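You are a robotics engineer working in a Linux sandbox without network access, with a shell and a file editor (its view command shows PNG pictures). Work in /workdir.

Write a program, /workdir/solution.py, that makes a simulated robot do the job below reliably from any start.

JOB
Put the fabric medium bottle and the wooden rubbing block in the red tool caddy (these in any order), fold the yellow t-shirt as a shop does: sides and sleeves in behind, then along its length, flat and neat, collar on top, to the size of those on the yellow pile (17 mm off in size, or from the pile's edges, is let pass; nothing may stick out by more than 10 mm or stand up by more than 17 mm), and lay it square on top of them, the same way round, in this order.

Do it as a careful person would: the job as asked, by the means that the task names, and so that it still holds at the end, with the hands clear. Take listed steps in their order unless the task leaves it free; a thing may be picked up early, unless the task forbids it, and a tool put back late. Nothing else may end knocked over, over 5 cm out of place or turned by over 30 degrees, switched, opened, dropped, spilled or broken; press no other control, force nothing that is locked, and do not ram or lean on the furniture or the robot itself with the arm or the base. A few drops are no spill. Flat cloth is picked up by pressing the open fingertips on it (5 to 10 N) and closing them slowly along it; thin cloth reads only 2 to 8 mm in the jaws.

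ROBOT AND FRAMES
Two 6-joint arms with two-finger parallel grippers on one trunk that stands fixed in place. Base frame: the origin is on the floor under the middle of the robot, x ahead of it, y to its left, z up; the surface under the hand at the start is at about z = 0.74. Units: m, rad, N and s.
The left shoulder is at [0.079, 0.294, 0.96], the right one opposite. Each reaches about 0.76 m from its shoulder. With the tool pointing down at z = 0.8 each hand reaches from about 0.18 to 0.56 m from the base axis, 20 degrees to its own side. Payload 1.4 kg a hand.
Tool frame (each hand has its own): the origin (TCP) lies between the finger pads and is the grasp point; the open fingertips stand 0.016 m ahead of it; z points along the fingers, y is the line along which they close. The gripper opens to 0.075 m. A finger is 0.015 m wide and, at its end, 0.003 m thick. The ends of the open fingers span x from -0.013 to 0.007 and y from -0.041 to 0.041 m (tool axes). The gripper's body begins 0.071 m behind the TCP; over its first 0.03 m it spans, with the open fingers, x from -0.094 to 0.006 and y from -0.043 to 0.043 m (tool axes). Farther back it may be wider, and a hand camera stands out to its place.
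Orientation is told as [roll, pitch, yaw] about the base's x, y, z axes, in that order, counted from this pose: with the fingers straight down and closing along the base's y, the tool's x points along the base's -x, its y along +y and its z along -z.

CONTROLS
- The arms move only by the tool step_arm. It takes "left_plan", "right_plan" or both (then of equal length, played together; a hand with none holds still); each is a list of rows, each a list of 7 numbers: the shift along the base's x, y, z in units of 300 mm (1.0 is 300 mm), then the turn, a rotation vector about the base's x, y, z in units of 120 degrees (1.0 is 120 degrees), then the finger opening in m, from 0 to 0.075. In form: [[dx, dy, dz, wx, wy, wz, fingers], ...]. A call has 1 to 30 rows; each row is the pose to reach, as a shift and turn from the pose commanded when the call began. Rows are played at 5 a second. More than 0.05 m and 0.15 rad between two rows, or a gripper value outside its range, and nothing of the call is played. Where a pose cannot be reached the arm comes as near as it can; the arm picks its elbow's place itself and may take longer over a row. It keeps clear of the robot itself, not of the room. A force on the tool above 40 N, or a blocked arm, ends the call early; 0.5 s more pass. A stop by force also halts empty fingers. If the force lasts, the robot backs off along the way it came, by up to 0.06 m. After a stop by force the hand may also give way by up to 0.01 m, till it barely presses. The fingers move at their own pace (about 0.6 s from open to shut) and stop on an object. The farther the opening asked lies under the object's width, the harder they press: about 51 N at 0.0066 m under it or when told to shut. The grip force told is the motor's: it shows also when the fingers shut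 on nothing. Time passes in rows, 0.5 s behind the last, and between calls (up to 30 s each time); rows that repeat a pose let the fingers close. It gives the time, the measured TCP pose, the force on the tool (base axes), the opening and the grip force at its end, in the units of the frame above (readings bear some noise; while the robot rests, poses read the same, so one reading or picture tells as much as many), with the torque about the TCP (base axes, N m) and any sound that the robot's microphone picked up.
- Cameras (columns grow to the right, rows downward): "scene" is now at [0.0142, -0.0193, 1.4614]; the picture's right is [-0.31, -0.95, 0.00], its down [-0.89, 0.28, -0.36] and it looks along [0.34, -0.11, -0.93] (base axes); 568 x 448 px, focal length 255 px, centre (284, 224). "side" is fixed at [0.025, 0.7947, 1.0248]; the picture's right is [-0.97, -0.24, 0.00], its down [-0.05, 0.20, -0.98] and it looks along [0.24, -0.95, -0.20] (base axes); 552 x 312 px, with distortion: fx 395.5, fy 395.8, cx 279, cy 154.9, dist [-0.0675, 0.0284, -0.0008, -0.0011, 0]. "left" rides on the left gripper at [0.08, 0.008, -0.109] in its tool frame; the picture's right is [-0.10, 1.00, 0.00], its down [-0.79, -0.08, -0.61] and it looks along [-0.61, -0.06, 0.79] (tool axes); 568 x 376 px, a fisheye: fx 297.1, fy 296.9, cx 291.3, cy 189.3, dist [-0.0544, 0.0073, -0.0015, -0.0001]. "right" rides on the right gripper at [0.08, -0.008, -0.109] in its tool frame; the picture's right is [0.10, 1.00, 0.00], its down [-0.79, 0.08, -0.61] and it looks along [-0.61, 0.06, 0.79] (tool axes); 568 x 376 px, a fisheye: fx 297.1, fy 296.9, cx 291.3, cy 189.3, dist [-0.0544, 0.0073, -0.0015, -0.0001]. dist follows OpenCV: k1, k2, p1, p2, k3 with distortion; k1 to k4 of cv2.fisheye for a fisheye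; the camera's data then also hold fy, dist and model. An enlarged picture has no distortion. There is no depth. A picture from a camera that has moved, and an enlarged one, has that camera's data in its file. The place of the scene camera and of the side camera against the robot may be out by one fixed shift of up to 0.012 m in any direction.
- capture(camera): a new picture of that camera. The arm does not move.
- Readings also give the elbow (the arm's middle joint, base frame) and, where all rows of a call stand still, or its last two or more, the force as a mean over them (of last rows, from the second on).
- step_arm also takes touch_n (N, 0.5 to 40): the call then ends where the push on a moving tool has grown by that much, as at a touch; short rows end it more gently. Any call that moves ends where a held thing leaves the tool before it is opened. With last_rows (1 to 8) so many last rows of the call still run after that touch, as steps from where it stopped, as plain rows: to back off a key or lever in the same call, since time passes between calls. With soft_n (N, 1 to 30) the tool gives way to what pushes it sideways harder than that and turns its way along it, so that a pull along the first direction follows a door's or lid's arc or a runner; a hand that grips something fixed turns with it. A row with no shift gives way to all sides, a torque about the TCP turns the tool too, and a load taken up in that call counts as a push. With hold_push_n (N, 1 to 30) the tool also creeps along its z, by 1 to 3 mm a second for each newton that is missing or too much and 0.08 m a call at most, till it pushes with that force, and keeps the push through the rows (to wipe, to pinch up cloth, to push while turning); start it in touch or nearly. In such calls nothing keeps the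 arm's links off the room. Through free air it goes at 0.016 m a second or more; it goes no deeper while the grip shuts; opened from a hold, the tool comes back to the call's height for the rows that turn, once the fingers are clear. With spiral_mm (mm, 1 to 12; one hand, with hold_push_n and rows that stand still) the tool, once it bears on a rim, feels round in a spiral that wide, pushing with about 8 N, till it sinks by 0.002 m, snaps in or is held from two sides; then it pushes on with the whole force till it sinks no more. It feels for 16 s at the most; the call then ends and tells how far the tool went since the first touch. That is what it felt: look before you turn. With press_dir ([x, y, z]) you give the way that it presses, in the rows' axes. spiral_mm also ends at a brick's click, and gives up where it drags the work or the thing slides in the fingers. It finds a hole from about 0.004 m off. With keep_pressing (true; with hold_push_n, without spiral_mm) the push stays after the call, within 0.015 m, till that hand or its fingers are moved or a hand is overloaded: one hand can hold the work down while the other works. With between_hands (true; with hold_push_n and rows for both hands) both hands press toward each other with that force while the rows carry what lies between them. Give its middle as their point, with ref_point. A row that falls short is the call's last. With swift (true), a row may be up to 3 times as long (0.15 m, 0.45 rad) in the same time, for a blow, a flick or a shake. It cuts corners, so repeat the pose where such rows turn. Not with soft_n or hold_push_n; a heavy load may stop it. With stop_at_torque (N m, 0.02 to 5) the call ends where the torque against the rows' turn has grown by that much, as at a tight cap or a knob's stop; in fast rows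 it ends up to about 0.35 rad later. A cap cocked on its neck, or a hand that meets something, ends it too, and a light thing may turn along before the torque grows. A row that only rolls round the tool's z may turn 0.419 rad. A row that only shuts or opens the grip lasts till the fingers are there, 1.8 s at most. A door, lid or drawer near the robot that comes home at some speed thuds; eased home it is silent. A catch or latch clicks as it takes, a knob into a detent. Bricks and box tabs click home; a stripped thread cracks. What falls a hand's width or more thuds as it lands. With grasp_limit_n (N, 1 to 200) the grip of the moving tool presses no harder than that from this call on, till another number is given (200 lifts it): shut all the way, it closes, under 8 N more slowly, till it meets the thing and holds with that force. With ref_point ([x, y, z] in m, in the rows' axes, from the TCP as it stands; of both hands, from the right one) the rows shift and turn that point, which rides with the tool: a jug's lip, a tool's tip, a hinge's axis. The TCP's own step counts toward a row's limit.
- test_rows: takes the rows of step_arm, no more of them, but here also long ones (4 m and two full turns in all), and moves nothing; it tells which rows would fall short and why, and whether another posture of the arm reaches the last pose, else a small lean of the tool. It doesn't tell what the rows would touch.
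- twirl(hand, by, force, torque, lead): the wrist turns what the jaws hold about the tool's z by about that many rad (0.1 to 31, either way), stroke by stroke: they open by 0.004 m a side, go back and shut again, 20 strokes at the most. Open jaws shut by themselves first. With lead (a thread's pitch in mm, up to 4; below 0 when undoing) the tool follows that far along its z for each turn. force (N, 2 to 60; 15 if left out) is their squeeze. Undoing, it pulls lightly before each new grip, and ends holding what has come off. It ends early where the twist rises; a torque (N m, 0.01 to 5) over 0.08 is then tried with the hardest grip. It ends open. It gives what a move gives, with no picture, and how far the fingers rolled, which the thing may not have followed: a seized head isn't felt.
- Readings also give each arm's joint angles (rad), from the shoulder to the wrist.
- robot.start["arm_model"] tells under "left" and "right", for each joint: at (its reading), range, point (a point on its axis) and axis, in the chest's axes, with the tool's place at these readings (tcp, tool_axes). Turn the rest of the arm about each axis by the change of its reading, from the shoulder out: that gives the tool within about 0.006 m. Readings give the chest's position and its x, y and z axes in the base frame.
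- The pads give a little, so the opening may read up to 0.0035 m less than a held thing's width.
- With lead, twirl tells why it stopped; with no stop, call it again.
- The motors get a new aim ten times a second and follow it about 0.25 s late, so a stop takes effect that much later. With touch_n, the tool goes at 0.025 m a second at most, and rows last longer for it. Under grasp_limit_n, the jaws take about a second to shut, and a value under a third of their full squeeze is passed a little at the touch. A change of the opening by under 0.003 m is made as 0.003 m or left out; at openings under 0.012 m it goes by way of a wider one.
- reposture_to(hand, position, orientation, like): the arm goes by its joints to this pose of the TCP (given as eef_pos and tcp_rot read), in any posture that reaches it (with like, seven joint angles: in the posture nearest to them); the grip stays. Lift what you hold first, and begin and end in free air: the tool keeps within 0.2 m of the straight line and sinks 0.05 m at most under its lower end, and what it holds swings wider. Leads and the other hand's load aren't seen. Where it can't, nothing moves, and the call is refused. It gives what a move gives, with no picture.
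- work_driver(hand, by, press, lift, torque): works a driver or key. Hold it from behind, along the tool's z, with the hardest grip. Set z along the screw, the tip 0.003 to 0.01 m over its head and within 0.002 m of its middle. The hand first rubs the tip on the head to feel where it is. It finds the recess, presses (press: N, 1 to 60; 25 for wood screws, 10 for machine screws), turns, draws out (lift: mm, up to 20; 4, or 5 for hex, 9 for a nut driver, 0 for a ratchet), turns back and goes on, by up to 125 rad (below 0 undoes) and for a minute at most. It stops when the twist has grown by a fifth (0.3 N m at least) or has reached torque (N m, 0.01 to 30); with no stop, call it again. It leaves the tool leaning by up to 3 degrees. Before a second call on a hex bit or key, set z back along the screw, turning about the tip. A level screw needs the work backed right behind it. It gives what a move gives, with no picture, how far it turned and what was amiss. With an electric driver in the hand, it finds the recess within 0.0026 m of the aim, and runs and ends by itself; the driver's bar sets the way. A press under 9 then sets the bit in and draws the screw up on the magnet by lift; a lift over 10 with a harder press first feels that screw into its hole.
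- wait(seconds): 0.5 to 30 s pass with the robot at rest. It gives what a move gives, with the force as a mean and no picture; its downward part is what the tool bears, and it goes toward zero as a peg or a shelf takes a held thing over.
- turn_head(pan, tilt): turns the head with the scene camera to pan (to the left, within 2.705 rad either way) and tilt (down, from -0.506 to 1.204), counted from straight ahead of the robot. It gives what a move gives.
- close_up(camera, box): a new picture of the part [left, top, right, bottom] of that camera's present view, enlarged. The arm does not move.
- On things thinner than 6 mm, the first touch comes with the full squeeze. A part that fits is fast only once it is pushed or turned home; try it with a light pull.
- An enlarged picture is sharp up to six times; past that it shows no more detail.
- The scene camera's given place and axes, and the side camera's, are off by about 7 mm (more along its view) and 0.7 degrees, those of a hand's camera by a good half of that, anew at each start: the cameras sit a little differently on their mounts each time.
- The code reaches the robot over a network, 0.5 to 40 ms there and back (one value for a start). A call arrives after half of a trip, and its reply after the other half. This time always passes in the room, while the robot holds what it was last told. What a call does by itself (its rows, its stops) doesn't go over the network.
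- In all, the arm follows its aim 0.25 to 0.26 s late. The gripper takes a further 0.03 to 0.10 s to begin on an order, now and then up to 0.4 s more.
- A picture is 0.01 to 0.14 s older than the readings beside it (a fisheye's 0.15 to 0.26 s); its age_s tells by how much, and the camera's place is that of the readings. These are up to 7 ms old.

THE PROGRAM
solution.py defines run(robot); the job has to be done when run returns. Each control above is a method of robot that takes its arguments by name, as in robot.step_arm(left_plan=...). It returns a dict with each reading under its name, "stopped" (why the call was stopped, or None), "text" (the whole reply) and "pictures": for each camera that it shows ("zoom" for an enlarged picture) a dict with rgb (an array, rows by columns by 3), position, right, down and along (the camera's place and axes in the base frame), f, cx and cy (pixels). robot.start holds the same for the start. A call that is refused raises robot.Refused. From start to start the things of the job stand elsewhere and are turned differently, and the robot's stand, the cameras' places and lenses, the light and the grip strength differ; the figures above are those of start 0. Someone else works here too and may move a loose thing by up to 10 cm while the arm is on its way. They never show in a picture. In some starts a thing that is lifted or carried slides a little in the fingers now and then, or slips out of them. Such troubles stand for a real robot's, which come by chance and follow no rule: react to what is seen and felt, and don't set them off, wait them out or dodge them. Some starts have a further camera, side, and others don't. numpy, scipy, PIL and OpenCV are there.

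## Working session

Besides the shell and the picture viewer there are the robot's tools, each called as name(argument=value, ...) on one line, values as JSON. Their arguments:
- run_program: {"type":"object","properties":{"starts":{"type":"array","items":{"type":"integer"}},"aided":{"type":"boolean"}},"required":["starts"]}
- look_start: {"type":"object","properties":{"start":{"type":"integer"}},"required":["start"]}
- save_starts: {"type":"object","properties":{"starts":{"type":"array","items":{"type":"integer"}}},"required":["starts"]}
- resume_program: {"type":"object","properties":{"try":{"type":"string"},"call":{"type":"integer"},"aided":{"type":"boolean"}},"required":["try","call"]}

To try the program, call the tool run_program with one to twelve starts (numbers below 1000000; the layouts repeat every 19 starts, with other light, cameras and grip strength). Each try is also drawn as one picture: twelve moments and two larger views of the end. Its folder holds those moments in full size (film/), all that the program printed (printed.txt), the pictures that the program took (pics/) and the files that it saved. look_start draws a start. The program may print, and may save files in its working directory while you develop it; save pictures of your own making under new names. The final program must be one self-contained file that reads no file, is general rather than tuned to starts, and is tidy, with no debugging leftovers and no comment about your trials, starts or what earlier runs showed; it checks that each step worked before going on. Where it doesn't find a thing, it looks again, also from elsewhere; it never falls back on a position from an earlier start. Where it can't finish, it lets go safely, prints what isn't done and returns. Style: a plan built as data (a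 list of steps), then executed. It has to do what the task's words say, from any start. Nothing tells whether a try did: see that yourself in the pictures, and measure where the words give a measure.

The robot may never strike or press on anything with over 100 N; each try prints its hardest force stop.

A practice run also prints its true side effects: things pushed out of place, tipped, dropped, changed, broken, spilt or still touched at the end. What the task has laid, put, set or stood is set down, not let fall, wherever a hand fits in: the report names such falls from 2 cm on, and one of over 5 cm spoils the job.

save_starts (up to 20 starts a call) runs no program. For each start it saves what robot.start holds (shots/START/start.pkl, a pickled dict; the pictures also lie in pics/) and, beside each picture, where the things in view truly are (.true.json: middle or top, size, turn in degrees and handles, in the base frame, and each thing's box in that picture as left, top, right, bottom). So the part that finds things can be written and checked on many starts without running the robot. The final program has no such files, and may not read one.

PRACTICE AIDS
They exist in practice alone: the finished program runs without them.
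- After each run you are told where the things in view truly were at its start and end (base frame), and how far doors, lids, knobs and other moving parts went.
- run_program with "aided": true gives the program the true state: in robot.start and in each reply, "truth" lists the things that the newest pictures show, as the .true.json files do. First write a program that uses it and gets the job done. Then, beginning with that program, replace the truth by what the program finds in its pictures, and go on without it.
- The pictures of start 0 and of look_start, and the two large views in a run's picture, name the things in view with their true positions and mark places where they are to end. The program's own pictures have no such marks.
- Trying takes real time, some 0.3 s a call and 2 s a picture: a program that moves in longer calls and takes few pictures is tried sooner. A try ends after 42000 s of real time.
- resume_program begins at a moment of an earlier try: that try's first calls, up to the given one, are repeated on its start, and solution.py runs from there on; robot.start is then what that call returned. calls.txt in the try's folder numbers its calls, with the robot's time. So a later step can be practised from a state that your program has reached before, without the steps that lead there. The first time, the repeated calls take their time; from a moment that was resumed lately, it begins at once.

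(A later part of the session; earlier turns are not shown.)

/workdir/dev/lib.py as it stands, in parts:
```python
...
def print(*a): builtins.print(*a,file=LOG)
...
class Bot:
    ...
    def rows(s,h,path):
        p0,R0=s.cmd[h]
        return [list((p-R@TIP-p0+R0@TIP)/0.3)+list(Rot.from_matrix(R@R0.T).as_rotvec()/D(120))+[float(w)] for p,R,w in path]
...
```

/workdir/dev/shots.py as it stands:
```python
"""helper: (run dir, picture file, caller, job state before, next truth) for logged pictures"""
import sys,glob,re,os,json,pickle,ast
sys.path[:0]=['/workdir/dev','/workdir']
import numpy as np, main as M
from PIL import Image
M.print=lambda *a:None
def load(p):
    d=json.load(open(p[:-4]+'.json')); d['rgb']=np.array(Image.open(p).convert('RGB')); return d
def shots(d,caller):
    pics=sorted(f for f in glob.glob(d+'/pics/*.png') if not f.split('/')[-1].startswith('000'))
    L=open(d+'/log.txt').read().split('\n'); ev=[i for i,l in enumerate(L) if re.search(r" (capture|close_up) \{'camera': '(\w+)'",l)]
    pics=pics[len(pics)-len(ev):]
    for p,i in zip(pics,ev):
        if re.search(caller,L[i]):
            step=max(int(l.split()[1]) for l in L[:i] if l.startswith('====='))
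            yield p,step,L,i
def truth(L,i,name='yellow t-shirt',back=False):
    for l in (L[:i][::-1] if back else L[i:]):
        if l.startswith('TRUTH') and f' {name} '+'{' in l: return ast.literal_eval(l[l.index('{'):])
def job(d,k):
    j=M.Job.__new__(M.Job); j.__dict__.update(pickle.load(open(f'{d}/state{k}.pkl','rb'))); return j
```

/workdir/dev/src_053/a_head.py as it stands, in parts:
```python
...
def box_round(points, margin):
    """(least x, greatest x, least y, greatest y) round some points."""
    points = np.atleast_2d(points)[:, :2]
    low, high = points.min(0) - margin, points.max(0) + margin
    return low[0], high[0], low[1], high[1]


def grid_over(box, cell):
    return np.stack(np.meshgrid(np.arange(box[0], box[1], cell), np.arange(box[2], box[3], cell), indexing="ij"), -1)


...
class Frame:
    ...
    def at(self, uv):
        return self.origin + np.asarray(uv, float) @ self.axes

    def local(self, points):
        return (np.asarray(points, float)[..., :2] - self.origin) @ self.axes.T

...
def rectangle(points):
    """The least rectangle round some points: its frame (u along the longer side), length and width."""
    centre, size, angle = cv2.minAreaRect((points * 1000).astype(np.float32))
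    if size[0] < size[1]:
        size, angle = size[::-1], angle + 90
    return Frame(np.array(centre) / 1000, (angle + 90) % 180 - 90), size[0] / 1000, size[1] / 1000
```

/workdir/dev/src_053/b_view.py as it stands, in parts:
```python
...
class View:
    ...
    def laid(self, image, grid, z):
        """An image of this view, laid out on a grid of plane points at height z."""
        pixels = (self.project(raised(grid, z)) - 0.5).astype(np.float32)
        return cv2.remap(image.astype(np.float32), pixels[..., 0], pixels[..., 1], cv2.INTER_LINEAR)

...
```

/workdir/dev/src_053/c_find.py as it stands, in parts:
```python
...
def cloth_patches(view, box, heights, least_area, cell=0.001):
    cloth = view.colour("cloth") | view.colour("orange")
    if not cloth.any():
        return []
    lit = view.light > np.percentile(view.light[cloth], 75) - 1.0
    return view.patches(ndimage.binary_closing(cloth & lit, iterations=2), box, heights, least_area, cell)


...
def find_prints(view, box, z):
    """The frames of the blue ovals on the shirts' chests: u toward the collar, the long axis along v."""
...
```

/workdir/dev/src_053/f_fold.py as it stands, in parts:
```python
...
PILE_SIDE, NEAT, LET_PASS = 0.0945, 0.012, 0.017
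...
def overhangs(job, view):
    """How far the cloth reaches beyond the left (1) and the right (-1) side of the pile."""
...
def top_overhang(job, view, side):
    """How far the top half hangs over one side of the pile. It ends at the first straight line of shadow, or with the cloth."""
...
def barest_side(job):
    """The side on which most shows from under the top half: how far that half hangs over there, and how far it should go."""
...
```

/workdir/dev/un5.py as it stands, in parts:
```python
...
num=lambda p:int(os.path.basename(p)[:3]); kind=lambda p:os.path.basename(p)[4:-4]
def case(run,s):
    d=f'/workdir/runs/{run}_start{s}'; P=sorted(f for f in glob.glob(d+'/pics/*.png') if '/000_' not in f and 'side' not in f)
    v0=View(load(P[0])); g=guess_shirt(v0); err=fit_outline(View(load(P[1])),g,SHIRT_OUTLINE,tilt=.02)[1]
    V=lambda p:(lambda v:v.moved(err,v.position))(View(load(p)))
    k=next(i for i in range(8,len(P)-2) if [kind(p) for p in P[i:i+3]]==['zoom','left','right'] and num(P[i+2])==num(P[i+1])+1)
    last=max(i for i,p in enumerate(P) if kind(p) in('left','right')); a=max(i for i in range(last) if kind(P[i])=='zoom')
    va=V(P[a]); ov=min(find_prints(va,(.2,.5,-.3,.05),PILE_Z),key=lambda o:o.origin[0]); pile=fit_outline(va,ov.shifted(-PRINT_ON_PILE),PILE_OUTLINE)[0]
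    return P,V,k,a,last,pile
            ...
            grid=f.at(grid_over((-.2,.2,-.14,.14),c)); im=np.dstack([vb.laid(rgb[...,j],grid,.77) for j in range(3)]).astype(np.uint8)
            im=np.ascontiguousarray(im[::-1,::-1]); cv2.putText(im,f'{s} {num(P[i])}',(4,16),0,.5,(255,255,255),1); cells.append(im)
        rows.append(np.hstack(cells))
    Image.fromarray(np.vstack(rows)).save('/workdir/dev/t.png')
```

run_program(starts=[144,145,149,151,154,156])

```text
start 144: the program ran to its end; ended at 438 s after 360 calls; force stops 0; side effects: none; picture: runs/053_start144/film.png
truly, at the start (base frame, m): fabric medium bottle middle [0.247, -0.004, 0.79], turned -87.0 degrees; tool caddy top [0.398, 0.145, 0.744], turned -90.0 degrees; wooden rubbing block middle [0.406, 0.013, 0.757], turned -63.0 degrees; yellow t-shirt middle [0.474, -0.24, 0.742], its own corners (two of the hem, then the upper outer ends) [[0.243, -0.073, 0.742], [0.243, -0.406, 0.742], [0.589, -0.492, 0.743], [0.589, 0.012, 0.743]], the middle of its top edge [0.677, -0.24, 0.742], 100% lying open; red tool caddy middle [0.398, 0.145, 0.76], turned -90.0 degrees
truly, at the end (base frame, m): fabric medium bottle middle [0.355, 0.164, 0.794], turned -53.0 degrees; tool caddy top [0.398, 0.145, 0.744], turned -90.0 degrees; wooden rubbing block middle [0.445, 0.143, 0.761], turned -74.0 degrees; yellow t-shirt middle [0.403, -0.599, 0.793], its own corners (two of the hem, then the upper outer ends) [[0.495, -0.582, 0.792], [0.504, -0.611, 0.791], [0.426, -0.542, 0.791], [0.459, -0.657, 0.796]], the middle of its top edge [0.514, -0.611, 0.791], 27% lying open; title plaque middle [0.518, 0.625, 0.767], turned -90.0 degrees; flank fin middle [0.578, 0.574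, 0.771], turned -90.0 degrees
Done.

start 145: the program ran to its end; ended at 372 s after 305 calls; force stops 0; side effects: none; picture: runs/053_start145/film.png
truly, at the start (base frame, m): fabric medium bottle middle [0.248, 0.003, 0.79], turned -98.0 degrees; tool caddy top [0.348, 0.145, 0.744], turned -90.0 degrees; wooden rubbing block middle [0.365, -0.035, 0.757], turned -79.0 degrees; yellow t-shirt middle [0.424, -0.24, 0.742], its own corners (two of the hem, then the upper outer ends) [[0.193, -0.073, 0.742], [0.193, -0.406, 0.742], [0.539, -0.492, 0.743], [0.539, 0.012, 0.743]], the middle of its top edge [0.627, -0.24, 0.742], 100% lying open; red tool caddy middle [0.348, 0.145, 0.76], turned -90.0 degrees
truly, at the end (base frame, m): fabric medium bottle middle [0.302, 0.159, 0.794], turned -72.0 degrees; tool caddy top [0.348, 0.144, 0.744], turned -90.0 degrees; wooden rubbing block middle [0.391, 0.137, 0.761], turned -77.0 degrees; yellow t-shirt middle [0.344, -0.607, 0.793], its own corners (two of the hem, then the upper outer ends) [[0.443, -0.593, 0.79], [0.441, -0.643, 0.791], [0.388, -0.556, 0.791], [0.388, -0.665, 0.795]], the middle of its top edge [0.454, -0.623, 0.789], 27% lying open; flank fin middle [0.528, 0.574, 0.771], turned -90.0 degrees; title plaque middle [0.468, 0.625, 0.767], turned -90.0 degrees; winder middle [0.588, 0.58, 0.774], turned -90.0 degrees
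Done.

start 149: the program ran to its end; ended at 392 s after 328 calls; force stops 0; side effects: none; picture: runs/053_start149/film.png
truly, at the start (base frame, m): fabric medium bottle middle [0.33, 0.092, 0.79], turned -56.0 degrees; tool caddy top [0.448, 0.245, 0.744], turned -90.0 degrees; wooden rubbing block middle [0.419, 0.131, 0.757], turned -87.0 degrees; yellow t-shirt middle [0.524, -0.14, 0.742], its own corners (two of the hem, then the upper outer ends) [[0.293, 0.027, 0.742], [0.293, -0.306, 0.742], [0.639, -0.392, 0.743], [0.639, 0.113, 0.743]], the middle of its top edge [0.727, -0.14, 0.742], 100% lying open; red tool caddy middle [0.448, 0.245, 0.76], turned -90.0 degrees
truly, at the end (base frame, m): fabric medium bottle middle [0.399, 0.265, 0.794], turned -40.0 degrees; tool caddy top [0.448, 0.245, 0.744], turned -90.0 degrees; wooden rubbing block middle [0.485, 0.242, 0.761], turned -78.0 degrees; yellow t-shirt middle [0.377, -0.531, 0.793], its own corners (two of the hem, then the upper outer ends) [[0.471, -0.492, 0.792], [0.48, -0.574, 0.788], [0.404, -0.461, 0.791], [0.413, -0.591, 0.796]], the middle of its top edge [0.489, -0.541, 0.785], 27% lying open; red tool caddy middle [0.448, 0.245, 0.76], turned -90.0 degrees
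Could not wipe its top half over the lower one: the lower half sticks out.
Not done: wipe its top half over the lower one.

start 151: the program ran to its end; ended at 457 s after 386 calls; force stops 0; side effects: none; picture: runs/053_start151/film.png
truly, at the start (base frame, m): fabric medium bottle middle [0.271, 0.187, 0.79], turned -87.0 degrees; tool caddy top [0.348, 0.295, 0.744], turned -90.0 degrees; wooden rubbing block middle [0.315, 0.127, 0.757], turned -94.0 degrees; yellow t-shirt middle [0.424, -0.09, 0.742], its own corners (two of the hem, then the upper outer ends) [[0.193, 0.077, 0.742], [0.193, -0.256, 0.742], [0.539, -0.342, 0.743], [0.539, 0.163, 0.743]], the middle of its top edge [0.627, -0.09, 0.742], 100% lying open; red tool caddy middle [0.348, 0.295, 0.76], turned -90.0 degrees
truly, at the end (base frame, m): fabric medium bottle middle [0.312, 0.309, 0.794], turned -17.0 degrees; tool caddy top [0.348, 0.296, 0.744], turned -90.0 degrees; wooden rubbing block middle [0.397, 0.292, 0.761], turned -76.0 degrees; yellow t-shirt middle [0.398, -0.475, 0.792], its own corners (two of the hem, then the upper outer ends) [[0.454, -0.416, 0.789], [0.495, -0.49, 0.791], [0.422, -0.41, 0.791], [0.455, -0.534, 0.802]], the middle of its top edge [0.525, -0.483, 0.783], 29% lying open; red tool caddy middle [0.348, 0.296, 0.76], turned -90.0 degrees
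Done.

start 154: the program ran to its end; ended at 522 s after 417 calls; force stops 0; side effects: none; picture: runs/053_start154/film.png
truly, at the start (base frame, m): fabric medium bottle middle [0.3, -0.044, 0.79], turned -109.0 degrees; tool caddy top [0.448, 0.095, 0.744], turned -90.0 degrees; wooden rubbing block middle [0.458, -0.025, 0.757], turned -112.0 degrees; yellow t-shirt middle [0.524, -0.29, 0.742], its own corners (two of the hem, then the upper outer ends) [[0.293, -0.123, 0.742], [0.293, -0.456, 0.742], [0.639, -0.542, 0.743], [0.639, -0.038, 0.743]], the middle of its top edge [0.727, -0.29, 0.742], 100% lying open; red tool caddy middle [0.448, 0.095, 0.76], turned -90.0 degrees
truly, at the end (base frame, m): fabric medium bottle middle [0.405, 0.108, 0.794], turned -81.0 degrees; tool caddy top [0.448, 0.095, 0.744], turned -90.0 degrees; wooden rubbing block middle [0.483, 0.091, 0.761], turned -77.0 degrees; yellow t-shirt middle [0.424, -0.668, 0.792], its own corners (two of the hem, then the upper outer ends) [[0.527, -0.647, 0.792], [0.527, -0.71, 0.792], [0.476, -0.607, 0.791], [0.448, -0.716, 0.795]], the middle of its top edge [0.528, -0.661, 0.791], 26% lying open; title plaque middle [0.568, 0.575, 0.767], turned -90.0 degrees
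Done.

start 156: the program ran to its end; ended at 406 s after 329 calls; force stops 0; side effects: none; picture: runs/053_start156/film.png
truly, at the start (base frame, m): fabric medium bottle middle [0.442, 0.109, 0.79], turned -67.0 degrees; tool caddy top [0.498, 0.245, 0.744], turned -90.0 degrees; wooden rubbing block middle [0.563, 0.14, 0.757], turned -83.0 degrees; yellow t-shirt middle [0.574, -0.14, 0.742], its own corners (two of the hem, then the upper outer ends) [[0.343, 0.027, 0.742], [0.343, -0.306, 0.742], [0.689, -0.392, 0.743], [0.689, 0.112, 0.743]], the middle of its top edge [0.777, -0.14, 0.742], 100% lying open; red tool caddy middle [0.498, 0.245, 0.76], turned -90.0 degrees; folded yellow t-shirt middle [0.443, -0.469, 0.771], turned -92.0 degrees; folded yellow t-shirt middle [0.453, -0.468, 0.75], turned -94.0 degrees
truly, at the end (base frame, m): fabric medium bottle middle [0.45, 0.263, 0.794], turned -57.0 degrees; tool caddy top [0.498, 0.245, 0.744], turned -90.0 degrees; wooden rubbing block middle [0.54, 0.243, 0.761], turned -75.0 degrees; yellow t-shirt middle [0.444, -0.456, 0.793], its own corners (two of the hem, then the upper outer ends) [[0.53, -0.393, 0.792], [0.544, -0.452, 0.792], [0.488, -0.391, 0.791], [0.493, -0.507, 0.796]], the middle of its top edge [0.556, -0.447, 0.789], 27% lying open; red tool caddy middle [0.498, 0.245, 0.76], turned -90.0 degrees
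Could not wipe its top half over the lower one: the lower half sticks out.
Not done: wipe its top half over the lower one.
```

```bash
cd /workdir/dev; cat > un11.py <<'EOF'
"""un11.py RUN starts : every view of the laid shirt, with the program's own measures"""
from un5 import *
run,starts=sys.argv[1:3]; rows=[]
for s in starts.split(','):
    P,V,k,a,last,pile=case(run,s); cells=[]
    j=next(i for i in range(last+3,len(P)) if num(P[i])==num(P[i-1])+1)+2
    seen=None
    for i in range(j,len(P)):
        v=V(P[i]); job=types.SimpleNamespace(pile=pile,look=lambda b:v)
        o=next(find_prints(v,box_round(pile.origin,.19),.806),None)
        if o is None or abs(pile.local(o.origin)[1]-.017)>.05: break
        if seen is not None and num(P[i])==seen+1: seen+=1; continue
        seen=num(P[i]); h=overhangs(job,v); t={sd:top_overhang(job,v,sd) for sd in(1,-1)}
        u,_=pile.local(cloth_patches(v,box_round(pile.origin,.19),[.79],.02)[0]).T*1000
        print(s,num(P[i]),'hang',[round(x*1000) for x in h.values()],'top',[round(x*1000) for x in t.values()],'u',round(u.min()),round(u.max()),'next',np.round(barest_side(job),3))
        c=.0009; rgb=load(P[i])['rgb']; grid=pile.at(grid_over((-.14,.14,-.135,.135),c)); im=np.dstack([v.laid(rgb[...,n],grid,.792) for n in range(3)]).astype(np.uint8)
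        cv2.rectangle(im,(int((.135-.0945)/c),int((.14-.1145)/c)),(int((.135+.0945)/c),int((.14+.1145)/c)),(255,255,255),1)
        for sd in t: im[int(.2/c):int(.215/c),int((sd*(t[sd]+PILE_SIDE)+.135)/c)%300]=(255,0,0)
        im=np.ascontiguousarray(im[::-1,::-1]); cv2.putText(im,f'{s} {num(P[i])}',(4,14),0,.5,(255,255,255),1); cells.append(im)
    rows.append(np.hstack((cells+[cells[0]*0]*6)[:6] if len(cells)<=6 else cells[:3]+cells[-3:]))
Image.fromarray(np.vstack(rows)).save('/workdir/dev/t.png')
EOF
python3 un11.py 053 144,145,149,151,154,156
```

```text
144 285 hang [7, 4] top [-7, 6] u -119 110 next [ 1.    -0.007  0.013]
144 303 hang [7, 0] top [-4, 2] u -119 112 next [ 1.    -0.004  0.01 ]
144 320 hang [7, 0] top [-4, 1] u -119 111 next [ 1.    -0.004  0.011]
144 336 hang [7, -1] top [-4, 1] u -119 110 next [ 1.    -0.004  0.011]
144 353 hang [7, -3] top [-2, -2] u -119 110 next [ 1.    -0.002  0.009]
145 266 hang [1, 12] top [3, 11] u -120 124 next [-1.     0.011  0.001]
145 290 hang [1, 10] top [3, 8] u -120 124 next [-1.     0.008  0.002]
149 253 hang [3, 7] top [-14, 8] u -118 112 next [ 1.    -0.014  0.017]
149 269 hang [3, 7] top [-13, 8] u -118 114 next [ 1.    -0.013  0.017]
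149 285 hang [3, 7] top [-11, 8] u -118 116 next [ 1.    -0.011  0.015]
149 300 hang [3, 7] top [-11, 8] u -118 115 next [ 1.    -0.011  0.014]
149 316 hang [3, 7] top [-10, 8] u -118 115 next [ 1.    -0.01   0.013]
149 322 hang [3, 7] top [-10, 8] u -118 115 next [ 1.    -0.01   0.013]
151 268 hang [14, 14] top [-20, 14] u -120 121 next [ 1.    -0.02   0.032]
151 323 hang [6, 12] top [-22, 10] u -120 124 next [ 1.    -0.022  0.024]
151 341 hang [8, 10] top [-16, 7] u -120 127 next [ 1.    -0.016  0.019]
151 357 hang [8, 9] top [-14, 6] u -120 128 next [ 1.    -0.014  0.018]
151 374 hang [8, 7] top [10, 5] u -120 129 next [-1.     0.005  0.003]
154 271 hang [17, 12] top [18, -10] u -122 118 next [-1.    -0.01   0.022]
154 300 hang [4, 12] top [6, -9] u -119 116 next [-1.    -0.009  0.021]
154 325 hang [4, 10] top [6, -9] u -119 116 next [-1.    -0.009  0.019]
154 343 hang [3, 11] top [5, -5] u -118 116 next [-1.    -0.005  0.015]
154 361 hang [2, 11] top [4, -3] u -118 116 next [-1.    -0.003  0.014]
154 378 hang [0, 11] top [3, -1] u -117 115 next [-1.    -0.001  0.012]
154 394 hang [0, 11] top [2, 1] u -117 116 next [-1.     0.001  0.011]
156 243 hang [12, 5] top [-6, 4] u -118 127 next [ 1.    -0.006  0.016]
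156 262 hang [12, 3] top [-4, 3] u -118 129 next [ 1.    -0.004  0.015]
156 278 hang [12, 3] top [-3, 2] u -118 128 next [ 1.    -0.003  0.014]
156 295 hang [12, 1] top [-1, 1] u -118 128 next [ 1.    -0.001  0.012]
156 311 hang [13, 0] top [1, -1] u -118 127 next [1.    0.001 0.011]
156 316 hang [13, 0] top [1, -1] u -118 127 next [1.    0.001 0.011]
```

View /workdir/dev/t.png

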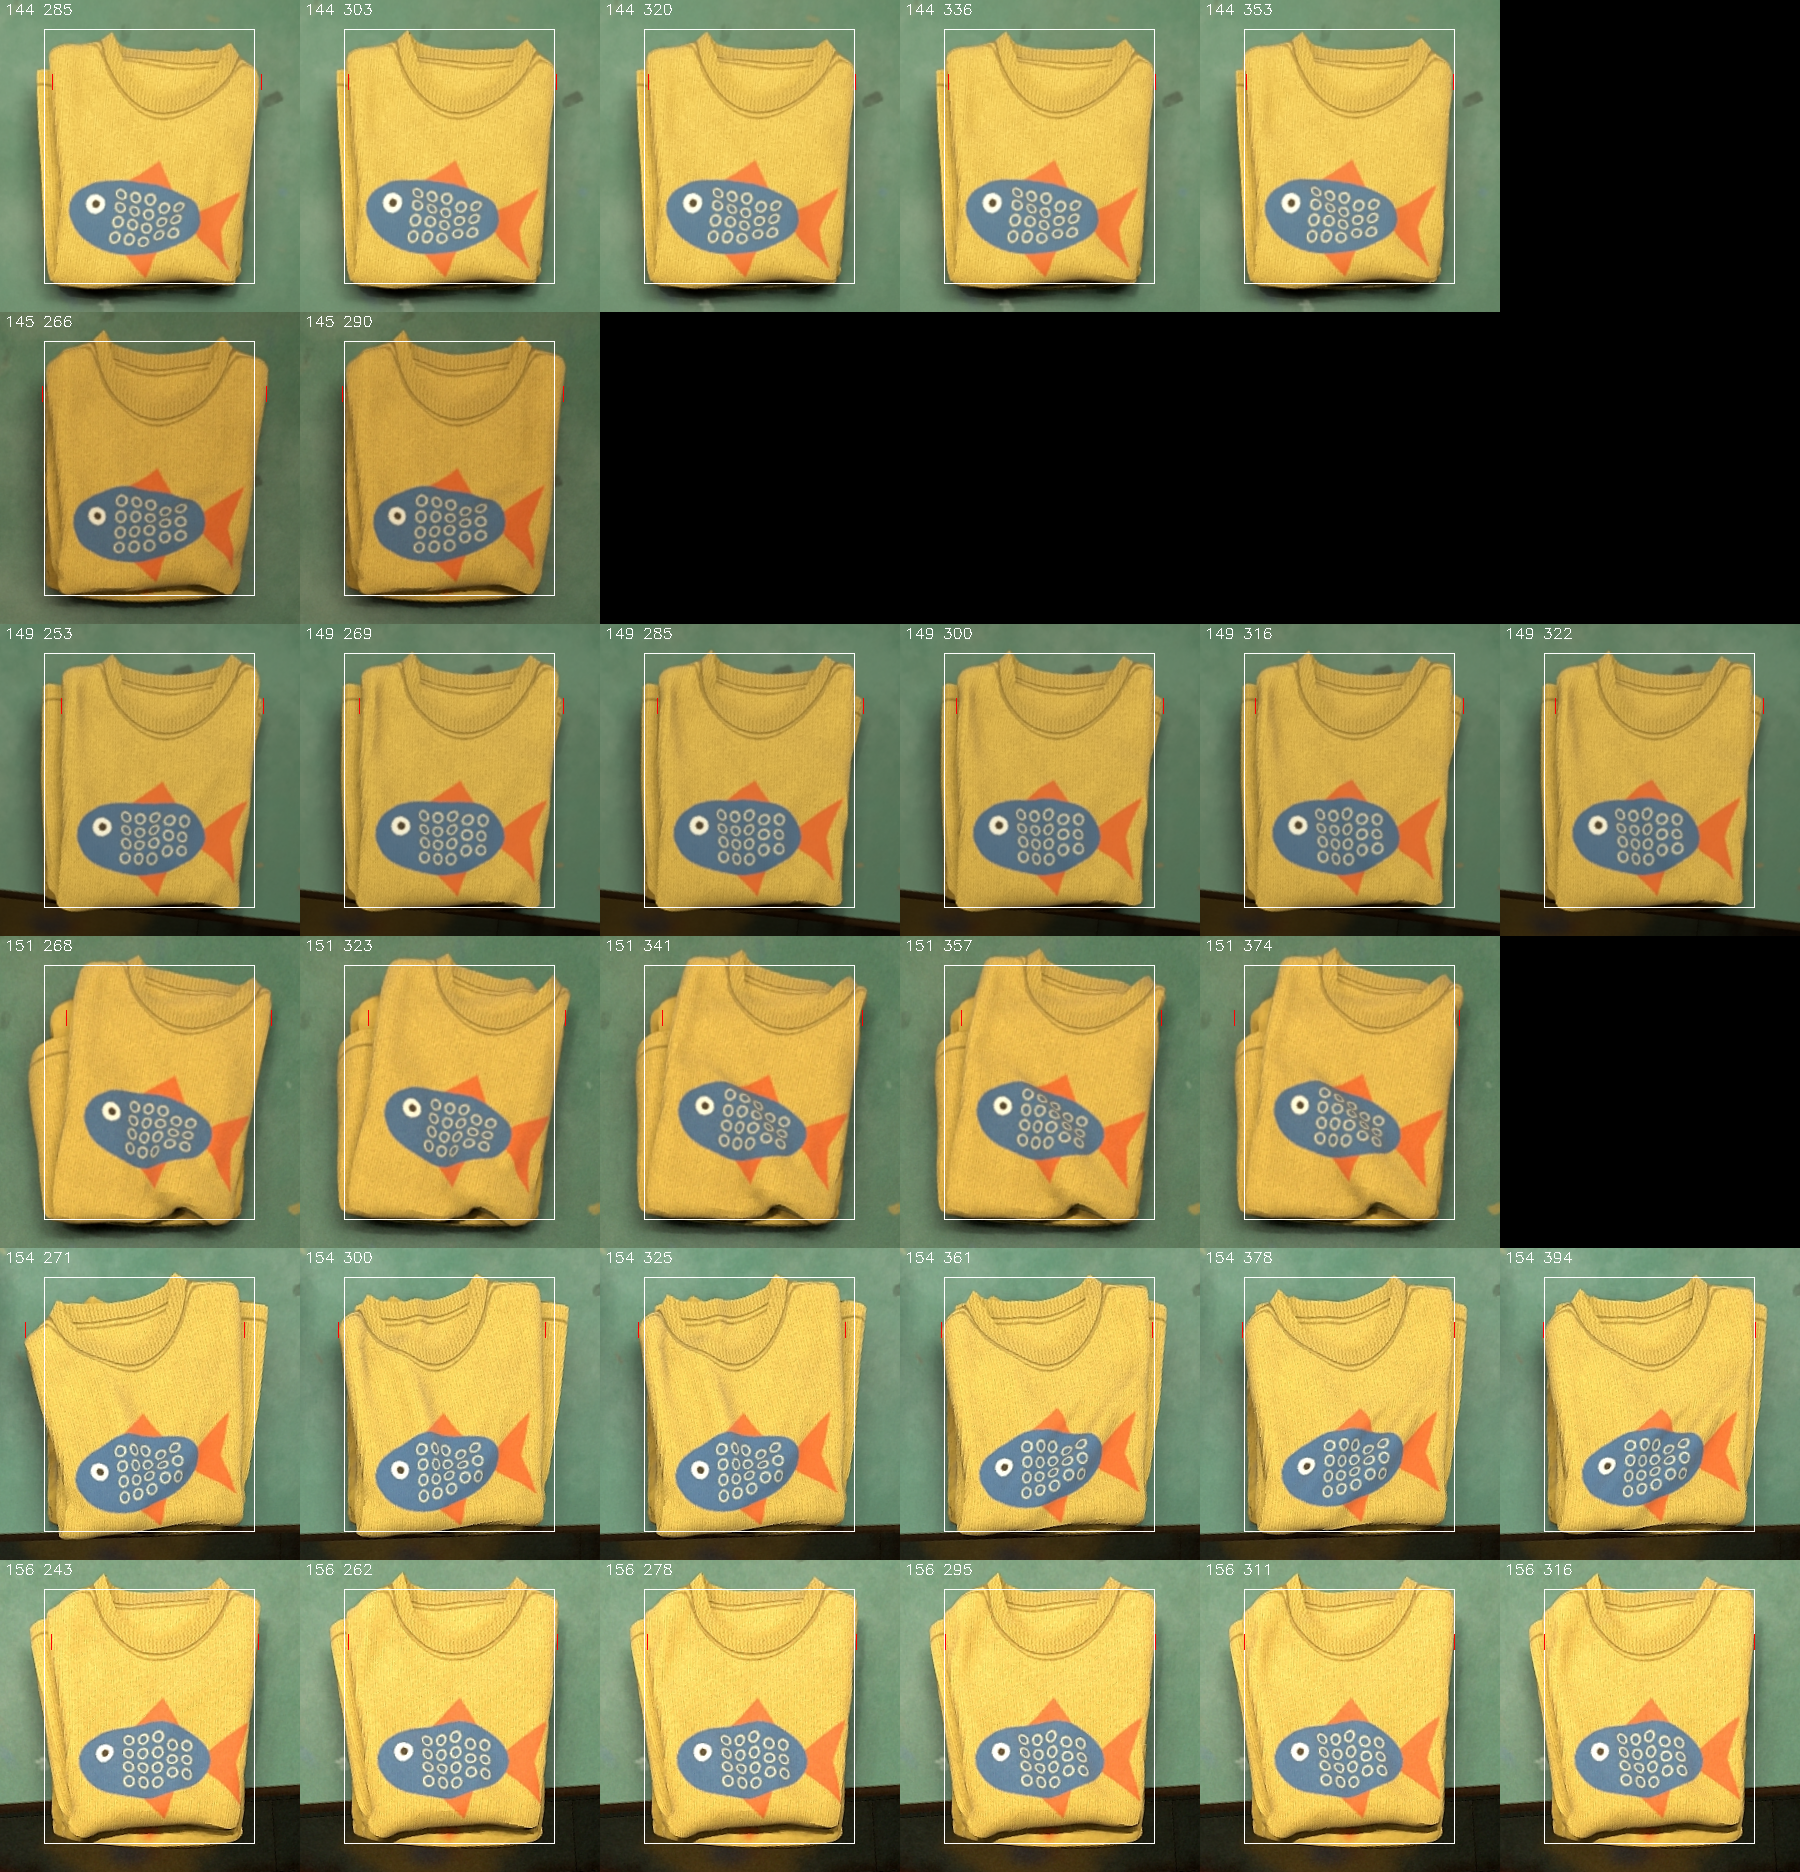

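```bash
cd /workdir; for r in 040 041 042 043 044; do echo $r; grep -A4 "^ZIGZAGS" dev/src_$r/f_fold.py | head -4; grep "^HEM_POINT" dev/src_$r/f_fold.py; done; cat runs/043_start114/printed.txt | cut -c1-300; ls runs/042_start32 runs/042_start32/film; cat dev/fin.py | head -30
```

```text
040
ZIGZAGS = {"left": [(-0.066, 0.35)] * 4 + [(0.019, 0.311), (0.15, 0.231), (0.233, 0.166),
                                            (0.194, 0.166), (0.096, 0.053), (0.06, 0.026), (RIDGE, 0.012)],
           "right": [(-0.052, 0.357)] * 4 + [(0.033, 0.318), (0.166, 0.238), (0.263, 0.174),
                                             (0.224, 0.174), (0.103, 0.056), (0.06, 0.026), (RIDGE, 0.012)]}
HEM_POINT, SHOULDER_POINT, SIDE_POINT = np.array([(0.028, 0.086), (0.392, 0.095), (0.13, 0.135)])
041
ZIGZAGS = {"left": [(-0.115, 0.35)] * 4 + [(-0.04, 0.311), (0.088, 0.231), (0.207, 0.138),
                                            (0.168, 0.138), (0.083, 0.045), (0.055, 0.024), (RIDGE, 0.012)],
           "right": [(-0.056, 0.355)] * 4 + [(0.029, 0.316), (0.162, 0.236), (0.26, 0.172),
                                             (0.221, 0.172), (0.1, 0.055), (0.06, 0.026), (RIDGE, 0.012)]}
HEM_POINT, SHOULDER_POINT, SIDE_POINT = np.array([(0.028, 0.078), (0.392, 0.095), (0.13, 0.135)])
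042
ZIGZAGS = {"left": [(-0.088, 0.35)] * 4 + [(-0.008, 0.311), (0.122, 0.231), (0.221, 0.153),
                                            (0.182, 0.153), (0.09, 0.049), (0.058, 0.025), (RIDGE, 0.012)],
           "right": [(-0.054, 0.356)] * 4 + [(0.031, 0.317), (0.164, 0.237), (0.262, 0.173),
                                             (0.223, 0.173), (0.102, 0.056), (0.06, 0.026), (RIDGE, 0.012)]}
HEM_POINT, SHOULDER_POINT, SIDE_POINT = np.array([(0.028, 0.083), (0.392, 0.095), (0.13, 0.135)])
043
ZIGZAGS = {"left": [(-0.088, 0.35)] * 4 + [(-0.008, 0.311), (0.122, 0.231), (0.221, 0.153),
                                            (0.182, 0.153), (0.09, 0.049), (0.058, 0.025), (RIDGE, 0.012)],
           "right": [(-0.054, 0.356)] * 4 + [(0.031, 0.317), (0.164, 0.237), (0.262, 0.173),
                                             (0.223, 0.173), (0.102, 0.056), (0.06, 0.026), (RIDGE, 0.012)]}
HEM_POINT, SHOULDER_POINT, SIDE_POINT = np.array([(0.028, 0.083), (0.392, 0.095), (0.13, 0.135)])
044
ZIGZAGS = {"left": [(-0.07, 0.35)] * 4 + [(0.014, 0.311), (0.144, 0.231), (0.231, 0.163),
                                           (0.192, 0.163), (0.095, 0.052), (0.06, 0.026), (RIDGE, 0.012)],
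           "right": [(-0.052, 0.357)] * 4 + [(0.033, 0.318), (0.166, 0.238), (0.263, 0.174),
                                             (0.224, 0.174), (0.103, 0.056), (0.06, 0.026), (RIDGE, 0.012)]}
HEM_POINT, SHOULDER_POINT, SIDE_POINT = np.array([(0.028, 0.085), (0.392, 0.095), (0.13, 0.135)])
Done.
runs/042_start32:
calls.txt
film
film.png
log.txt
main_used.py
pics
printed.txt
solution.py
state0.pkl
state1.pkl
state10.pkl
state11.pkl
state2.pkl
state3.pkl
state4.pkl
state5.pkl
state6.pkl
state7.pkl
state8.pkl
state9.pkl

runs/042_start32/film:
00_0s.png
01_16s.png
02_33s.png
03_55s.png
04_75s.png
05_109s.png
06_137s.png
07_172s.png
08_219s.png
09_274s.png
10_338s.png
11_416s.png
"""fin.py RUN starts : the shirt's true corners in the frame of the top pile shirt"""
import sys,re,ast,numpy as np
np.set_printoptions(precision=0,suppress=True,linewidth=200)
for s in sys.argv[2].split(','):
    L=[l for l in open(f'/workdir/runs/{sys.argv[1]}_start{s}/log.txt') if l.startswith('TRUTH')]
    seen=None
    for i,l in enumerate(L):
        tag=l.split()[1]
        if 'yellow t-shirt' in l and (tag in('done','home','yellow') or i>=len(L)-3):
            t=ast.literal_eval(l[l.index('{'):]); p=ast.literal_eval(L[i+1][L[i+1].index('{'):]); q=ast.literal_eval(L[i+2][L[i+2].index('{'):]) if i+2<len(L) else p
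            if str(t)==seen: continue
            seen=str(t)
            a=np.radians(p['yaw']+90); R=np.array([[np.cos(a),np.sin(a)],[-np.sin(a),np.cos(a)]])
            f=lambda x:(np.array(x)[...,:2]-p['centre'][:2])@R.T*1000
            c=f(t['corners']); c=c[np.lexsort((c[:,1]>0,c[:,0]>0))]
            print(s,tag,'top',round((t['top_z']-.782)*1000),'corners',*c,'neck',f(t['neck']),'hem',*f(t['own_corners'][:2]),'slv',*f(t['own_corners'][2:]),'| pile',p['centre'][:2],p['yaw']+90,'lower',f(q['centre']),q['yaw']-p['yaw'])
```

```bash
cd /workdir/dev; python3 un6.py 053:144,145,149,151,154,156; python3 un3.py 053 144,145,149,151,154,156 | grep -v '^  [LR]'; python3 un3.py 043 109,114,116,118,126 | grep -v '^  [LR]'; python3 -c "
from PIL import Image
import numpy as np
ims=[Image.open(f'/workdir/runs/043_start{s}/film.png') for s in (109,114,116,118,126,131)]
print(ims[0].size)"
```

```text
053 144 half [95. 85.] hem [83. 80.] table [3. 1.] laid [17.  3.] pile sides [11. -2.] collar [105. -18.]
053 145 half [90. 89.] hem [85. 83.] table [1. 5.] laid [11. 13.] pile sides [10.  0.] collar [111.  -9.]
053 149 half [85. 85.] hem [84. 84.] table [8. 6.] laid [13. 16.] pile sides [10.  9.] collar [109. -15.]
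053 151 half [88. 86.] hem [90. 88.] table [19.  1.] laid [36.  1.] pile sides [ 26. -13.] collar [122. -41.]
053 154 half [88. 88.] hem [86. 86.] table [ 2. 16.] laid [ 3. 42.] pile sides [-15.  26.] collar [101.  29.]
053 156 half [93. 87.] hem [79. 78.] table [5. 0.] laid [23.  1.] pile sides [11. -2.] collar [121.  -9.]
144 marks [   0.   -5. -165.   19.] 
  W [158. 160. 162. 163. 166. 168. 169. 167. 170. 176.]
145 marks [  -0.   -3. -166.   17.] 
  W [159. 165. 167. 167. 171. 171. 171. 171. 174. 170.]
149 marks [   0.  -15. -164.   12.] 
  W [154. 163. 168. 172. 174. 173. 170. 168. 168. 169.]
151 marks [  -0.  -14. -162.   15.] 
  W [163. 176. 173. 171. 170. 172. 171. 170. 170. 172.]
154 marks [  -0.    2. -164.   14.] 
  W [170. 171. 171. 170. 168. 169. 168. 168. 173. 174.]
156 marks [  -0.    2. -165.   11.] 
  W [146. 151. 157. 160. 161. 164. 166. 167. 174. 177.]
109 marks [  -0.  -21. -165.   -2.] 
  W [150. 155. 157. 160. 162. 163. 163. 161. 179. 167.]
114 marks [   0.   -6. -166.   11.] 
  W [144. 150. 159. 163. 164. 166. 166. 165. 169. 167.]
116 marks [   0.   -2. -166.   13.] 
  W [155. 159. 161. 164. 165. 167. 170. 169. 173. 173.]
118 marks [   0.   -1. -163.   11.] 
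  W [155. 159. 160. 161. 163. 164. 165. 162. 167. 166.]
126 marks [  -0.   -4. -166.   15.] 
  W [157. 160. 161. 164. 167. 169. 167. 169. 166. 173.]
(1280, 1000)Traceback (most recent call last):
  File "/workdir/dev/un3.py", line 29, in <module>
    Image.fromarray(np.vstack([np.hstack(cells[k:k+3]) for k in range(0,len(cells),3)])).save('/workdir/dev/t.png')
                    ~~~~~~~~~^^^^^^^^^^^^^^^^^^^^^^^^^^^^^^^^^^^^^^^^^^^^^^^^^^^^^^^^^^
    return _nx.concatenate(arrs, 0, dtype=dtype, casting=casting)
           ~~~~~~~~~~~~~~~^^^^^^^^^^^^^^^^^^^^^^^^^^^^^^^^^^^^^^^
ValueError: all the input array dimensions except for the concatenation axis must match exactly, but along dimension 1, the array at index 0 has size 1302 and the array at index 1 has size 868
```

```bash
cd /workdir/dev; for a in "040 49,60,66,74,78,80" "041 49,60,66,74,78,80" "042 32,34,37,60,66,78"; do echo $a; python3 fin.py $a 2>&1 | awk '{k=$1; last[k]=$0; if(!(k in first)) first[k]=$0} END{for(k in first){print substr(first[k],1,100); print substr(last[k],1,100)}}'; done; python3 -c "
from PIL import Image
import numpy as np
ims=[np.asarray(Image.open(f'/workdir/runs/043_start{s}/film.png').convert('RGB'))[520:,:640] for s in (109,114,116,118,126,131)]
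Image.fromarray(np.vstack([np.hstack(ims[:3]),np.hstack(ims[3:])])).save('t.png')"
```

```text
040 49,60,66,74,78,80
49 done top 28 corners [-117.  -80.] [-121.   76.] [ 94. -87.] [ 71. 107.] neck [94. 11.] hem [69. 2
49 home top 29 corners [-116.  -83.] [-120.   78.] [ 94. -87.] [78. 99.] neck [95. 11.] hem [69. 24.
60 done top 28 corners [-105.  -76.] [-124.   94.] [ 88. -94.] [ 74. 111.] neck [94.  3.] hem [70. 8
60 home top 28 corners [-105.  -77.] [-125.   94.] [ 90. -92.] [ 74. 108.] neck [94.  4.] hem [70. 8
66 done top 34 corners [-109.  -72.] [-105.   99.] [  62. -113.] [ 94. 107.] neck [95.  2.] hem [101
66 home top 33 corners [-107.  -73.] [-104.   99.] [  65. -111.] [ 92. 110.] neck [96.  5.] hem [101
74 done top 27 corners [-106.  -96.] [-113.   73.] [  93. -108.] [83. 97.] neck [101. -10.] hem [88.
74 home top 27 corners [-105.  -96.] [-112.   75.] [  94. -106.] [84. 97.] neck [101. -10.] hem [88.
78 yellow top -16 corners [-151.  313.] [-117.  642.] [176. 197.] [204. 685.] neck [276. 431.] hem [
78 yellow top -16 corners [-151.  313.] [-117.  642.] [176. 197.] [204. 685.] neck [276. 431.] hem [
80 done top 27 corners [-108.  -81.] [-118.   94.] [100. -97.] [97. 91.] neck [108.  -6.] hem [68. 8
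80 home top 28 corners [-108.  -80.] [-117.   97.] [ 99. -97.] [97. 91.] neck [108.  -6.] hem [68. 8
041 49,60,66,74,78,80
49 done top 40 corners [-110.  -73.] [-116.   73.] [  86. -100.] [84. 89.] neck [ 95. -12.] hem [72.
49 done top 40 corners [-110.  -73.] [-116.   73.] [  86. -100.] [84. 89.] neck [ 95. -12.] hem [72.
60 yellow top 0 corners [321. 490.] [266. 354.] [465. 279.] [505. 458.] neck [496. 371.] hem [382. 3
60 yellow top 0 corners [321. 490.] [266. 354.] [465. 279.] [505. 458.] neck [496. 371.] hem [382. 3
66 done top 34 corners [-110.  -70.] [-117.   75.] [100. -83.] [ 67. 110.] neck [99. -2.] hem [77. 5
66 done top 34 corners [-110.  -70.] [-117.   75.] [100. -83.] [ 67. 110.] neck [99. -2.] hem [77. 5
74 done top 43 corners [-114.  -75.] [-124.   60.] [ 91. -86.] [69. 93.] neck [88. -5.] hem [66.  9.
74 done top 43 corners [-114.  -75.] [-124.   60.] [ 91. -86.] [69. 93.] neck [88. -5.] hem [66.  9.
78 yellow top -34 corners [-103.  565.] [-120.  233.] [221. 129.] [247. 632.] neck [322. 376.] hem [
78 yellow top -34 corners [-103.  565.] [-120.  233.] [221. 129.] [247. 632.] neck [322. 376.] hem [
80 done top 38 corners [-107.  -58.] [-102.   85.] [ 88. -94.] [103.  79.] neck [102.  -5.] hem [100
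80 done top 38 corners [-107.  -58.] [-102.   85.] [ 88. -94.] [103.  79.] neck [102.  -5.] hem [100
042 32,34,37,60,66,78
32 done top 32 corners [-115.  -90.] [-109.   71.] [  68. -120.] [102.  77.] neck [97.  3.] hem [101
32 home top 32 corners [-115.  -91.] [-108.   72.] [ 89. -92.] [103.  77.] neck [98.  4.] hem [102. 
34 done top 31 corners [-118.  -77.] [-107.   87.] [  80. -105.] [83. 92.] neck [ 94. -17.] hem [77.
34 home top 31 corners [-116.  -79.] [-107.   87.] [ 83. -98.] [82. 94.] neck [ 95. -14.] hem [78. -
37 done top 34 corners [-120.  -73.] [-118.   87.] [  84. -103.] [92. 82.] neck [ 97. -26.] hem [67.
37 home top 33 corners [-119.  -74.] [-115.   93.] [  86. -100.] [95. 82.] neck [ 98. -24.] hem [69.
60 done top 31 corners [-111.  -70.] [-116.   87.] [ 82. -98.] [ 84. 103.] neck [99. -1.] hem [88. 4
60 home top 32 corners [-111.  -72.] [-115.   89.] [ 83. -94.] [ 84. 103.] neck [100.  -1.] hem [89.
66 done top 29 corners [-105.  -85.] [-125.   84.] [107. -78.] [94. 97.] neck [107.   9.] hem [56. 7
66 home top 34 corners [-105.  -86.] [-127.   83.] [108. -78.] [95. 91.] neck [106.   9.] hem [54. 7
78 done top 34 corners [-125.  -73.] [-111.   80.] [  74. -104.] [72. 92.] neck [ 87. -14.] hem [84.
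78 home top 33 corners [-124.  -74.] [-111.   82.] [ 76. -94.] [71. 95.] neck [ 88. -12.] hem [84.  
```

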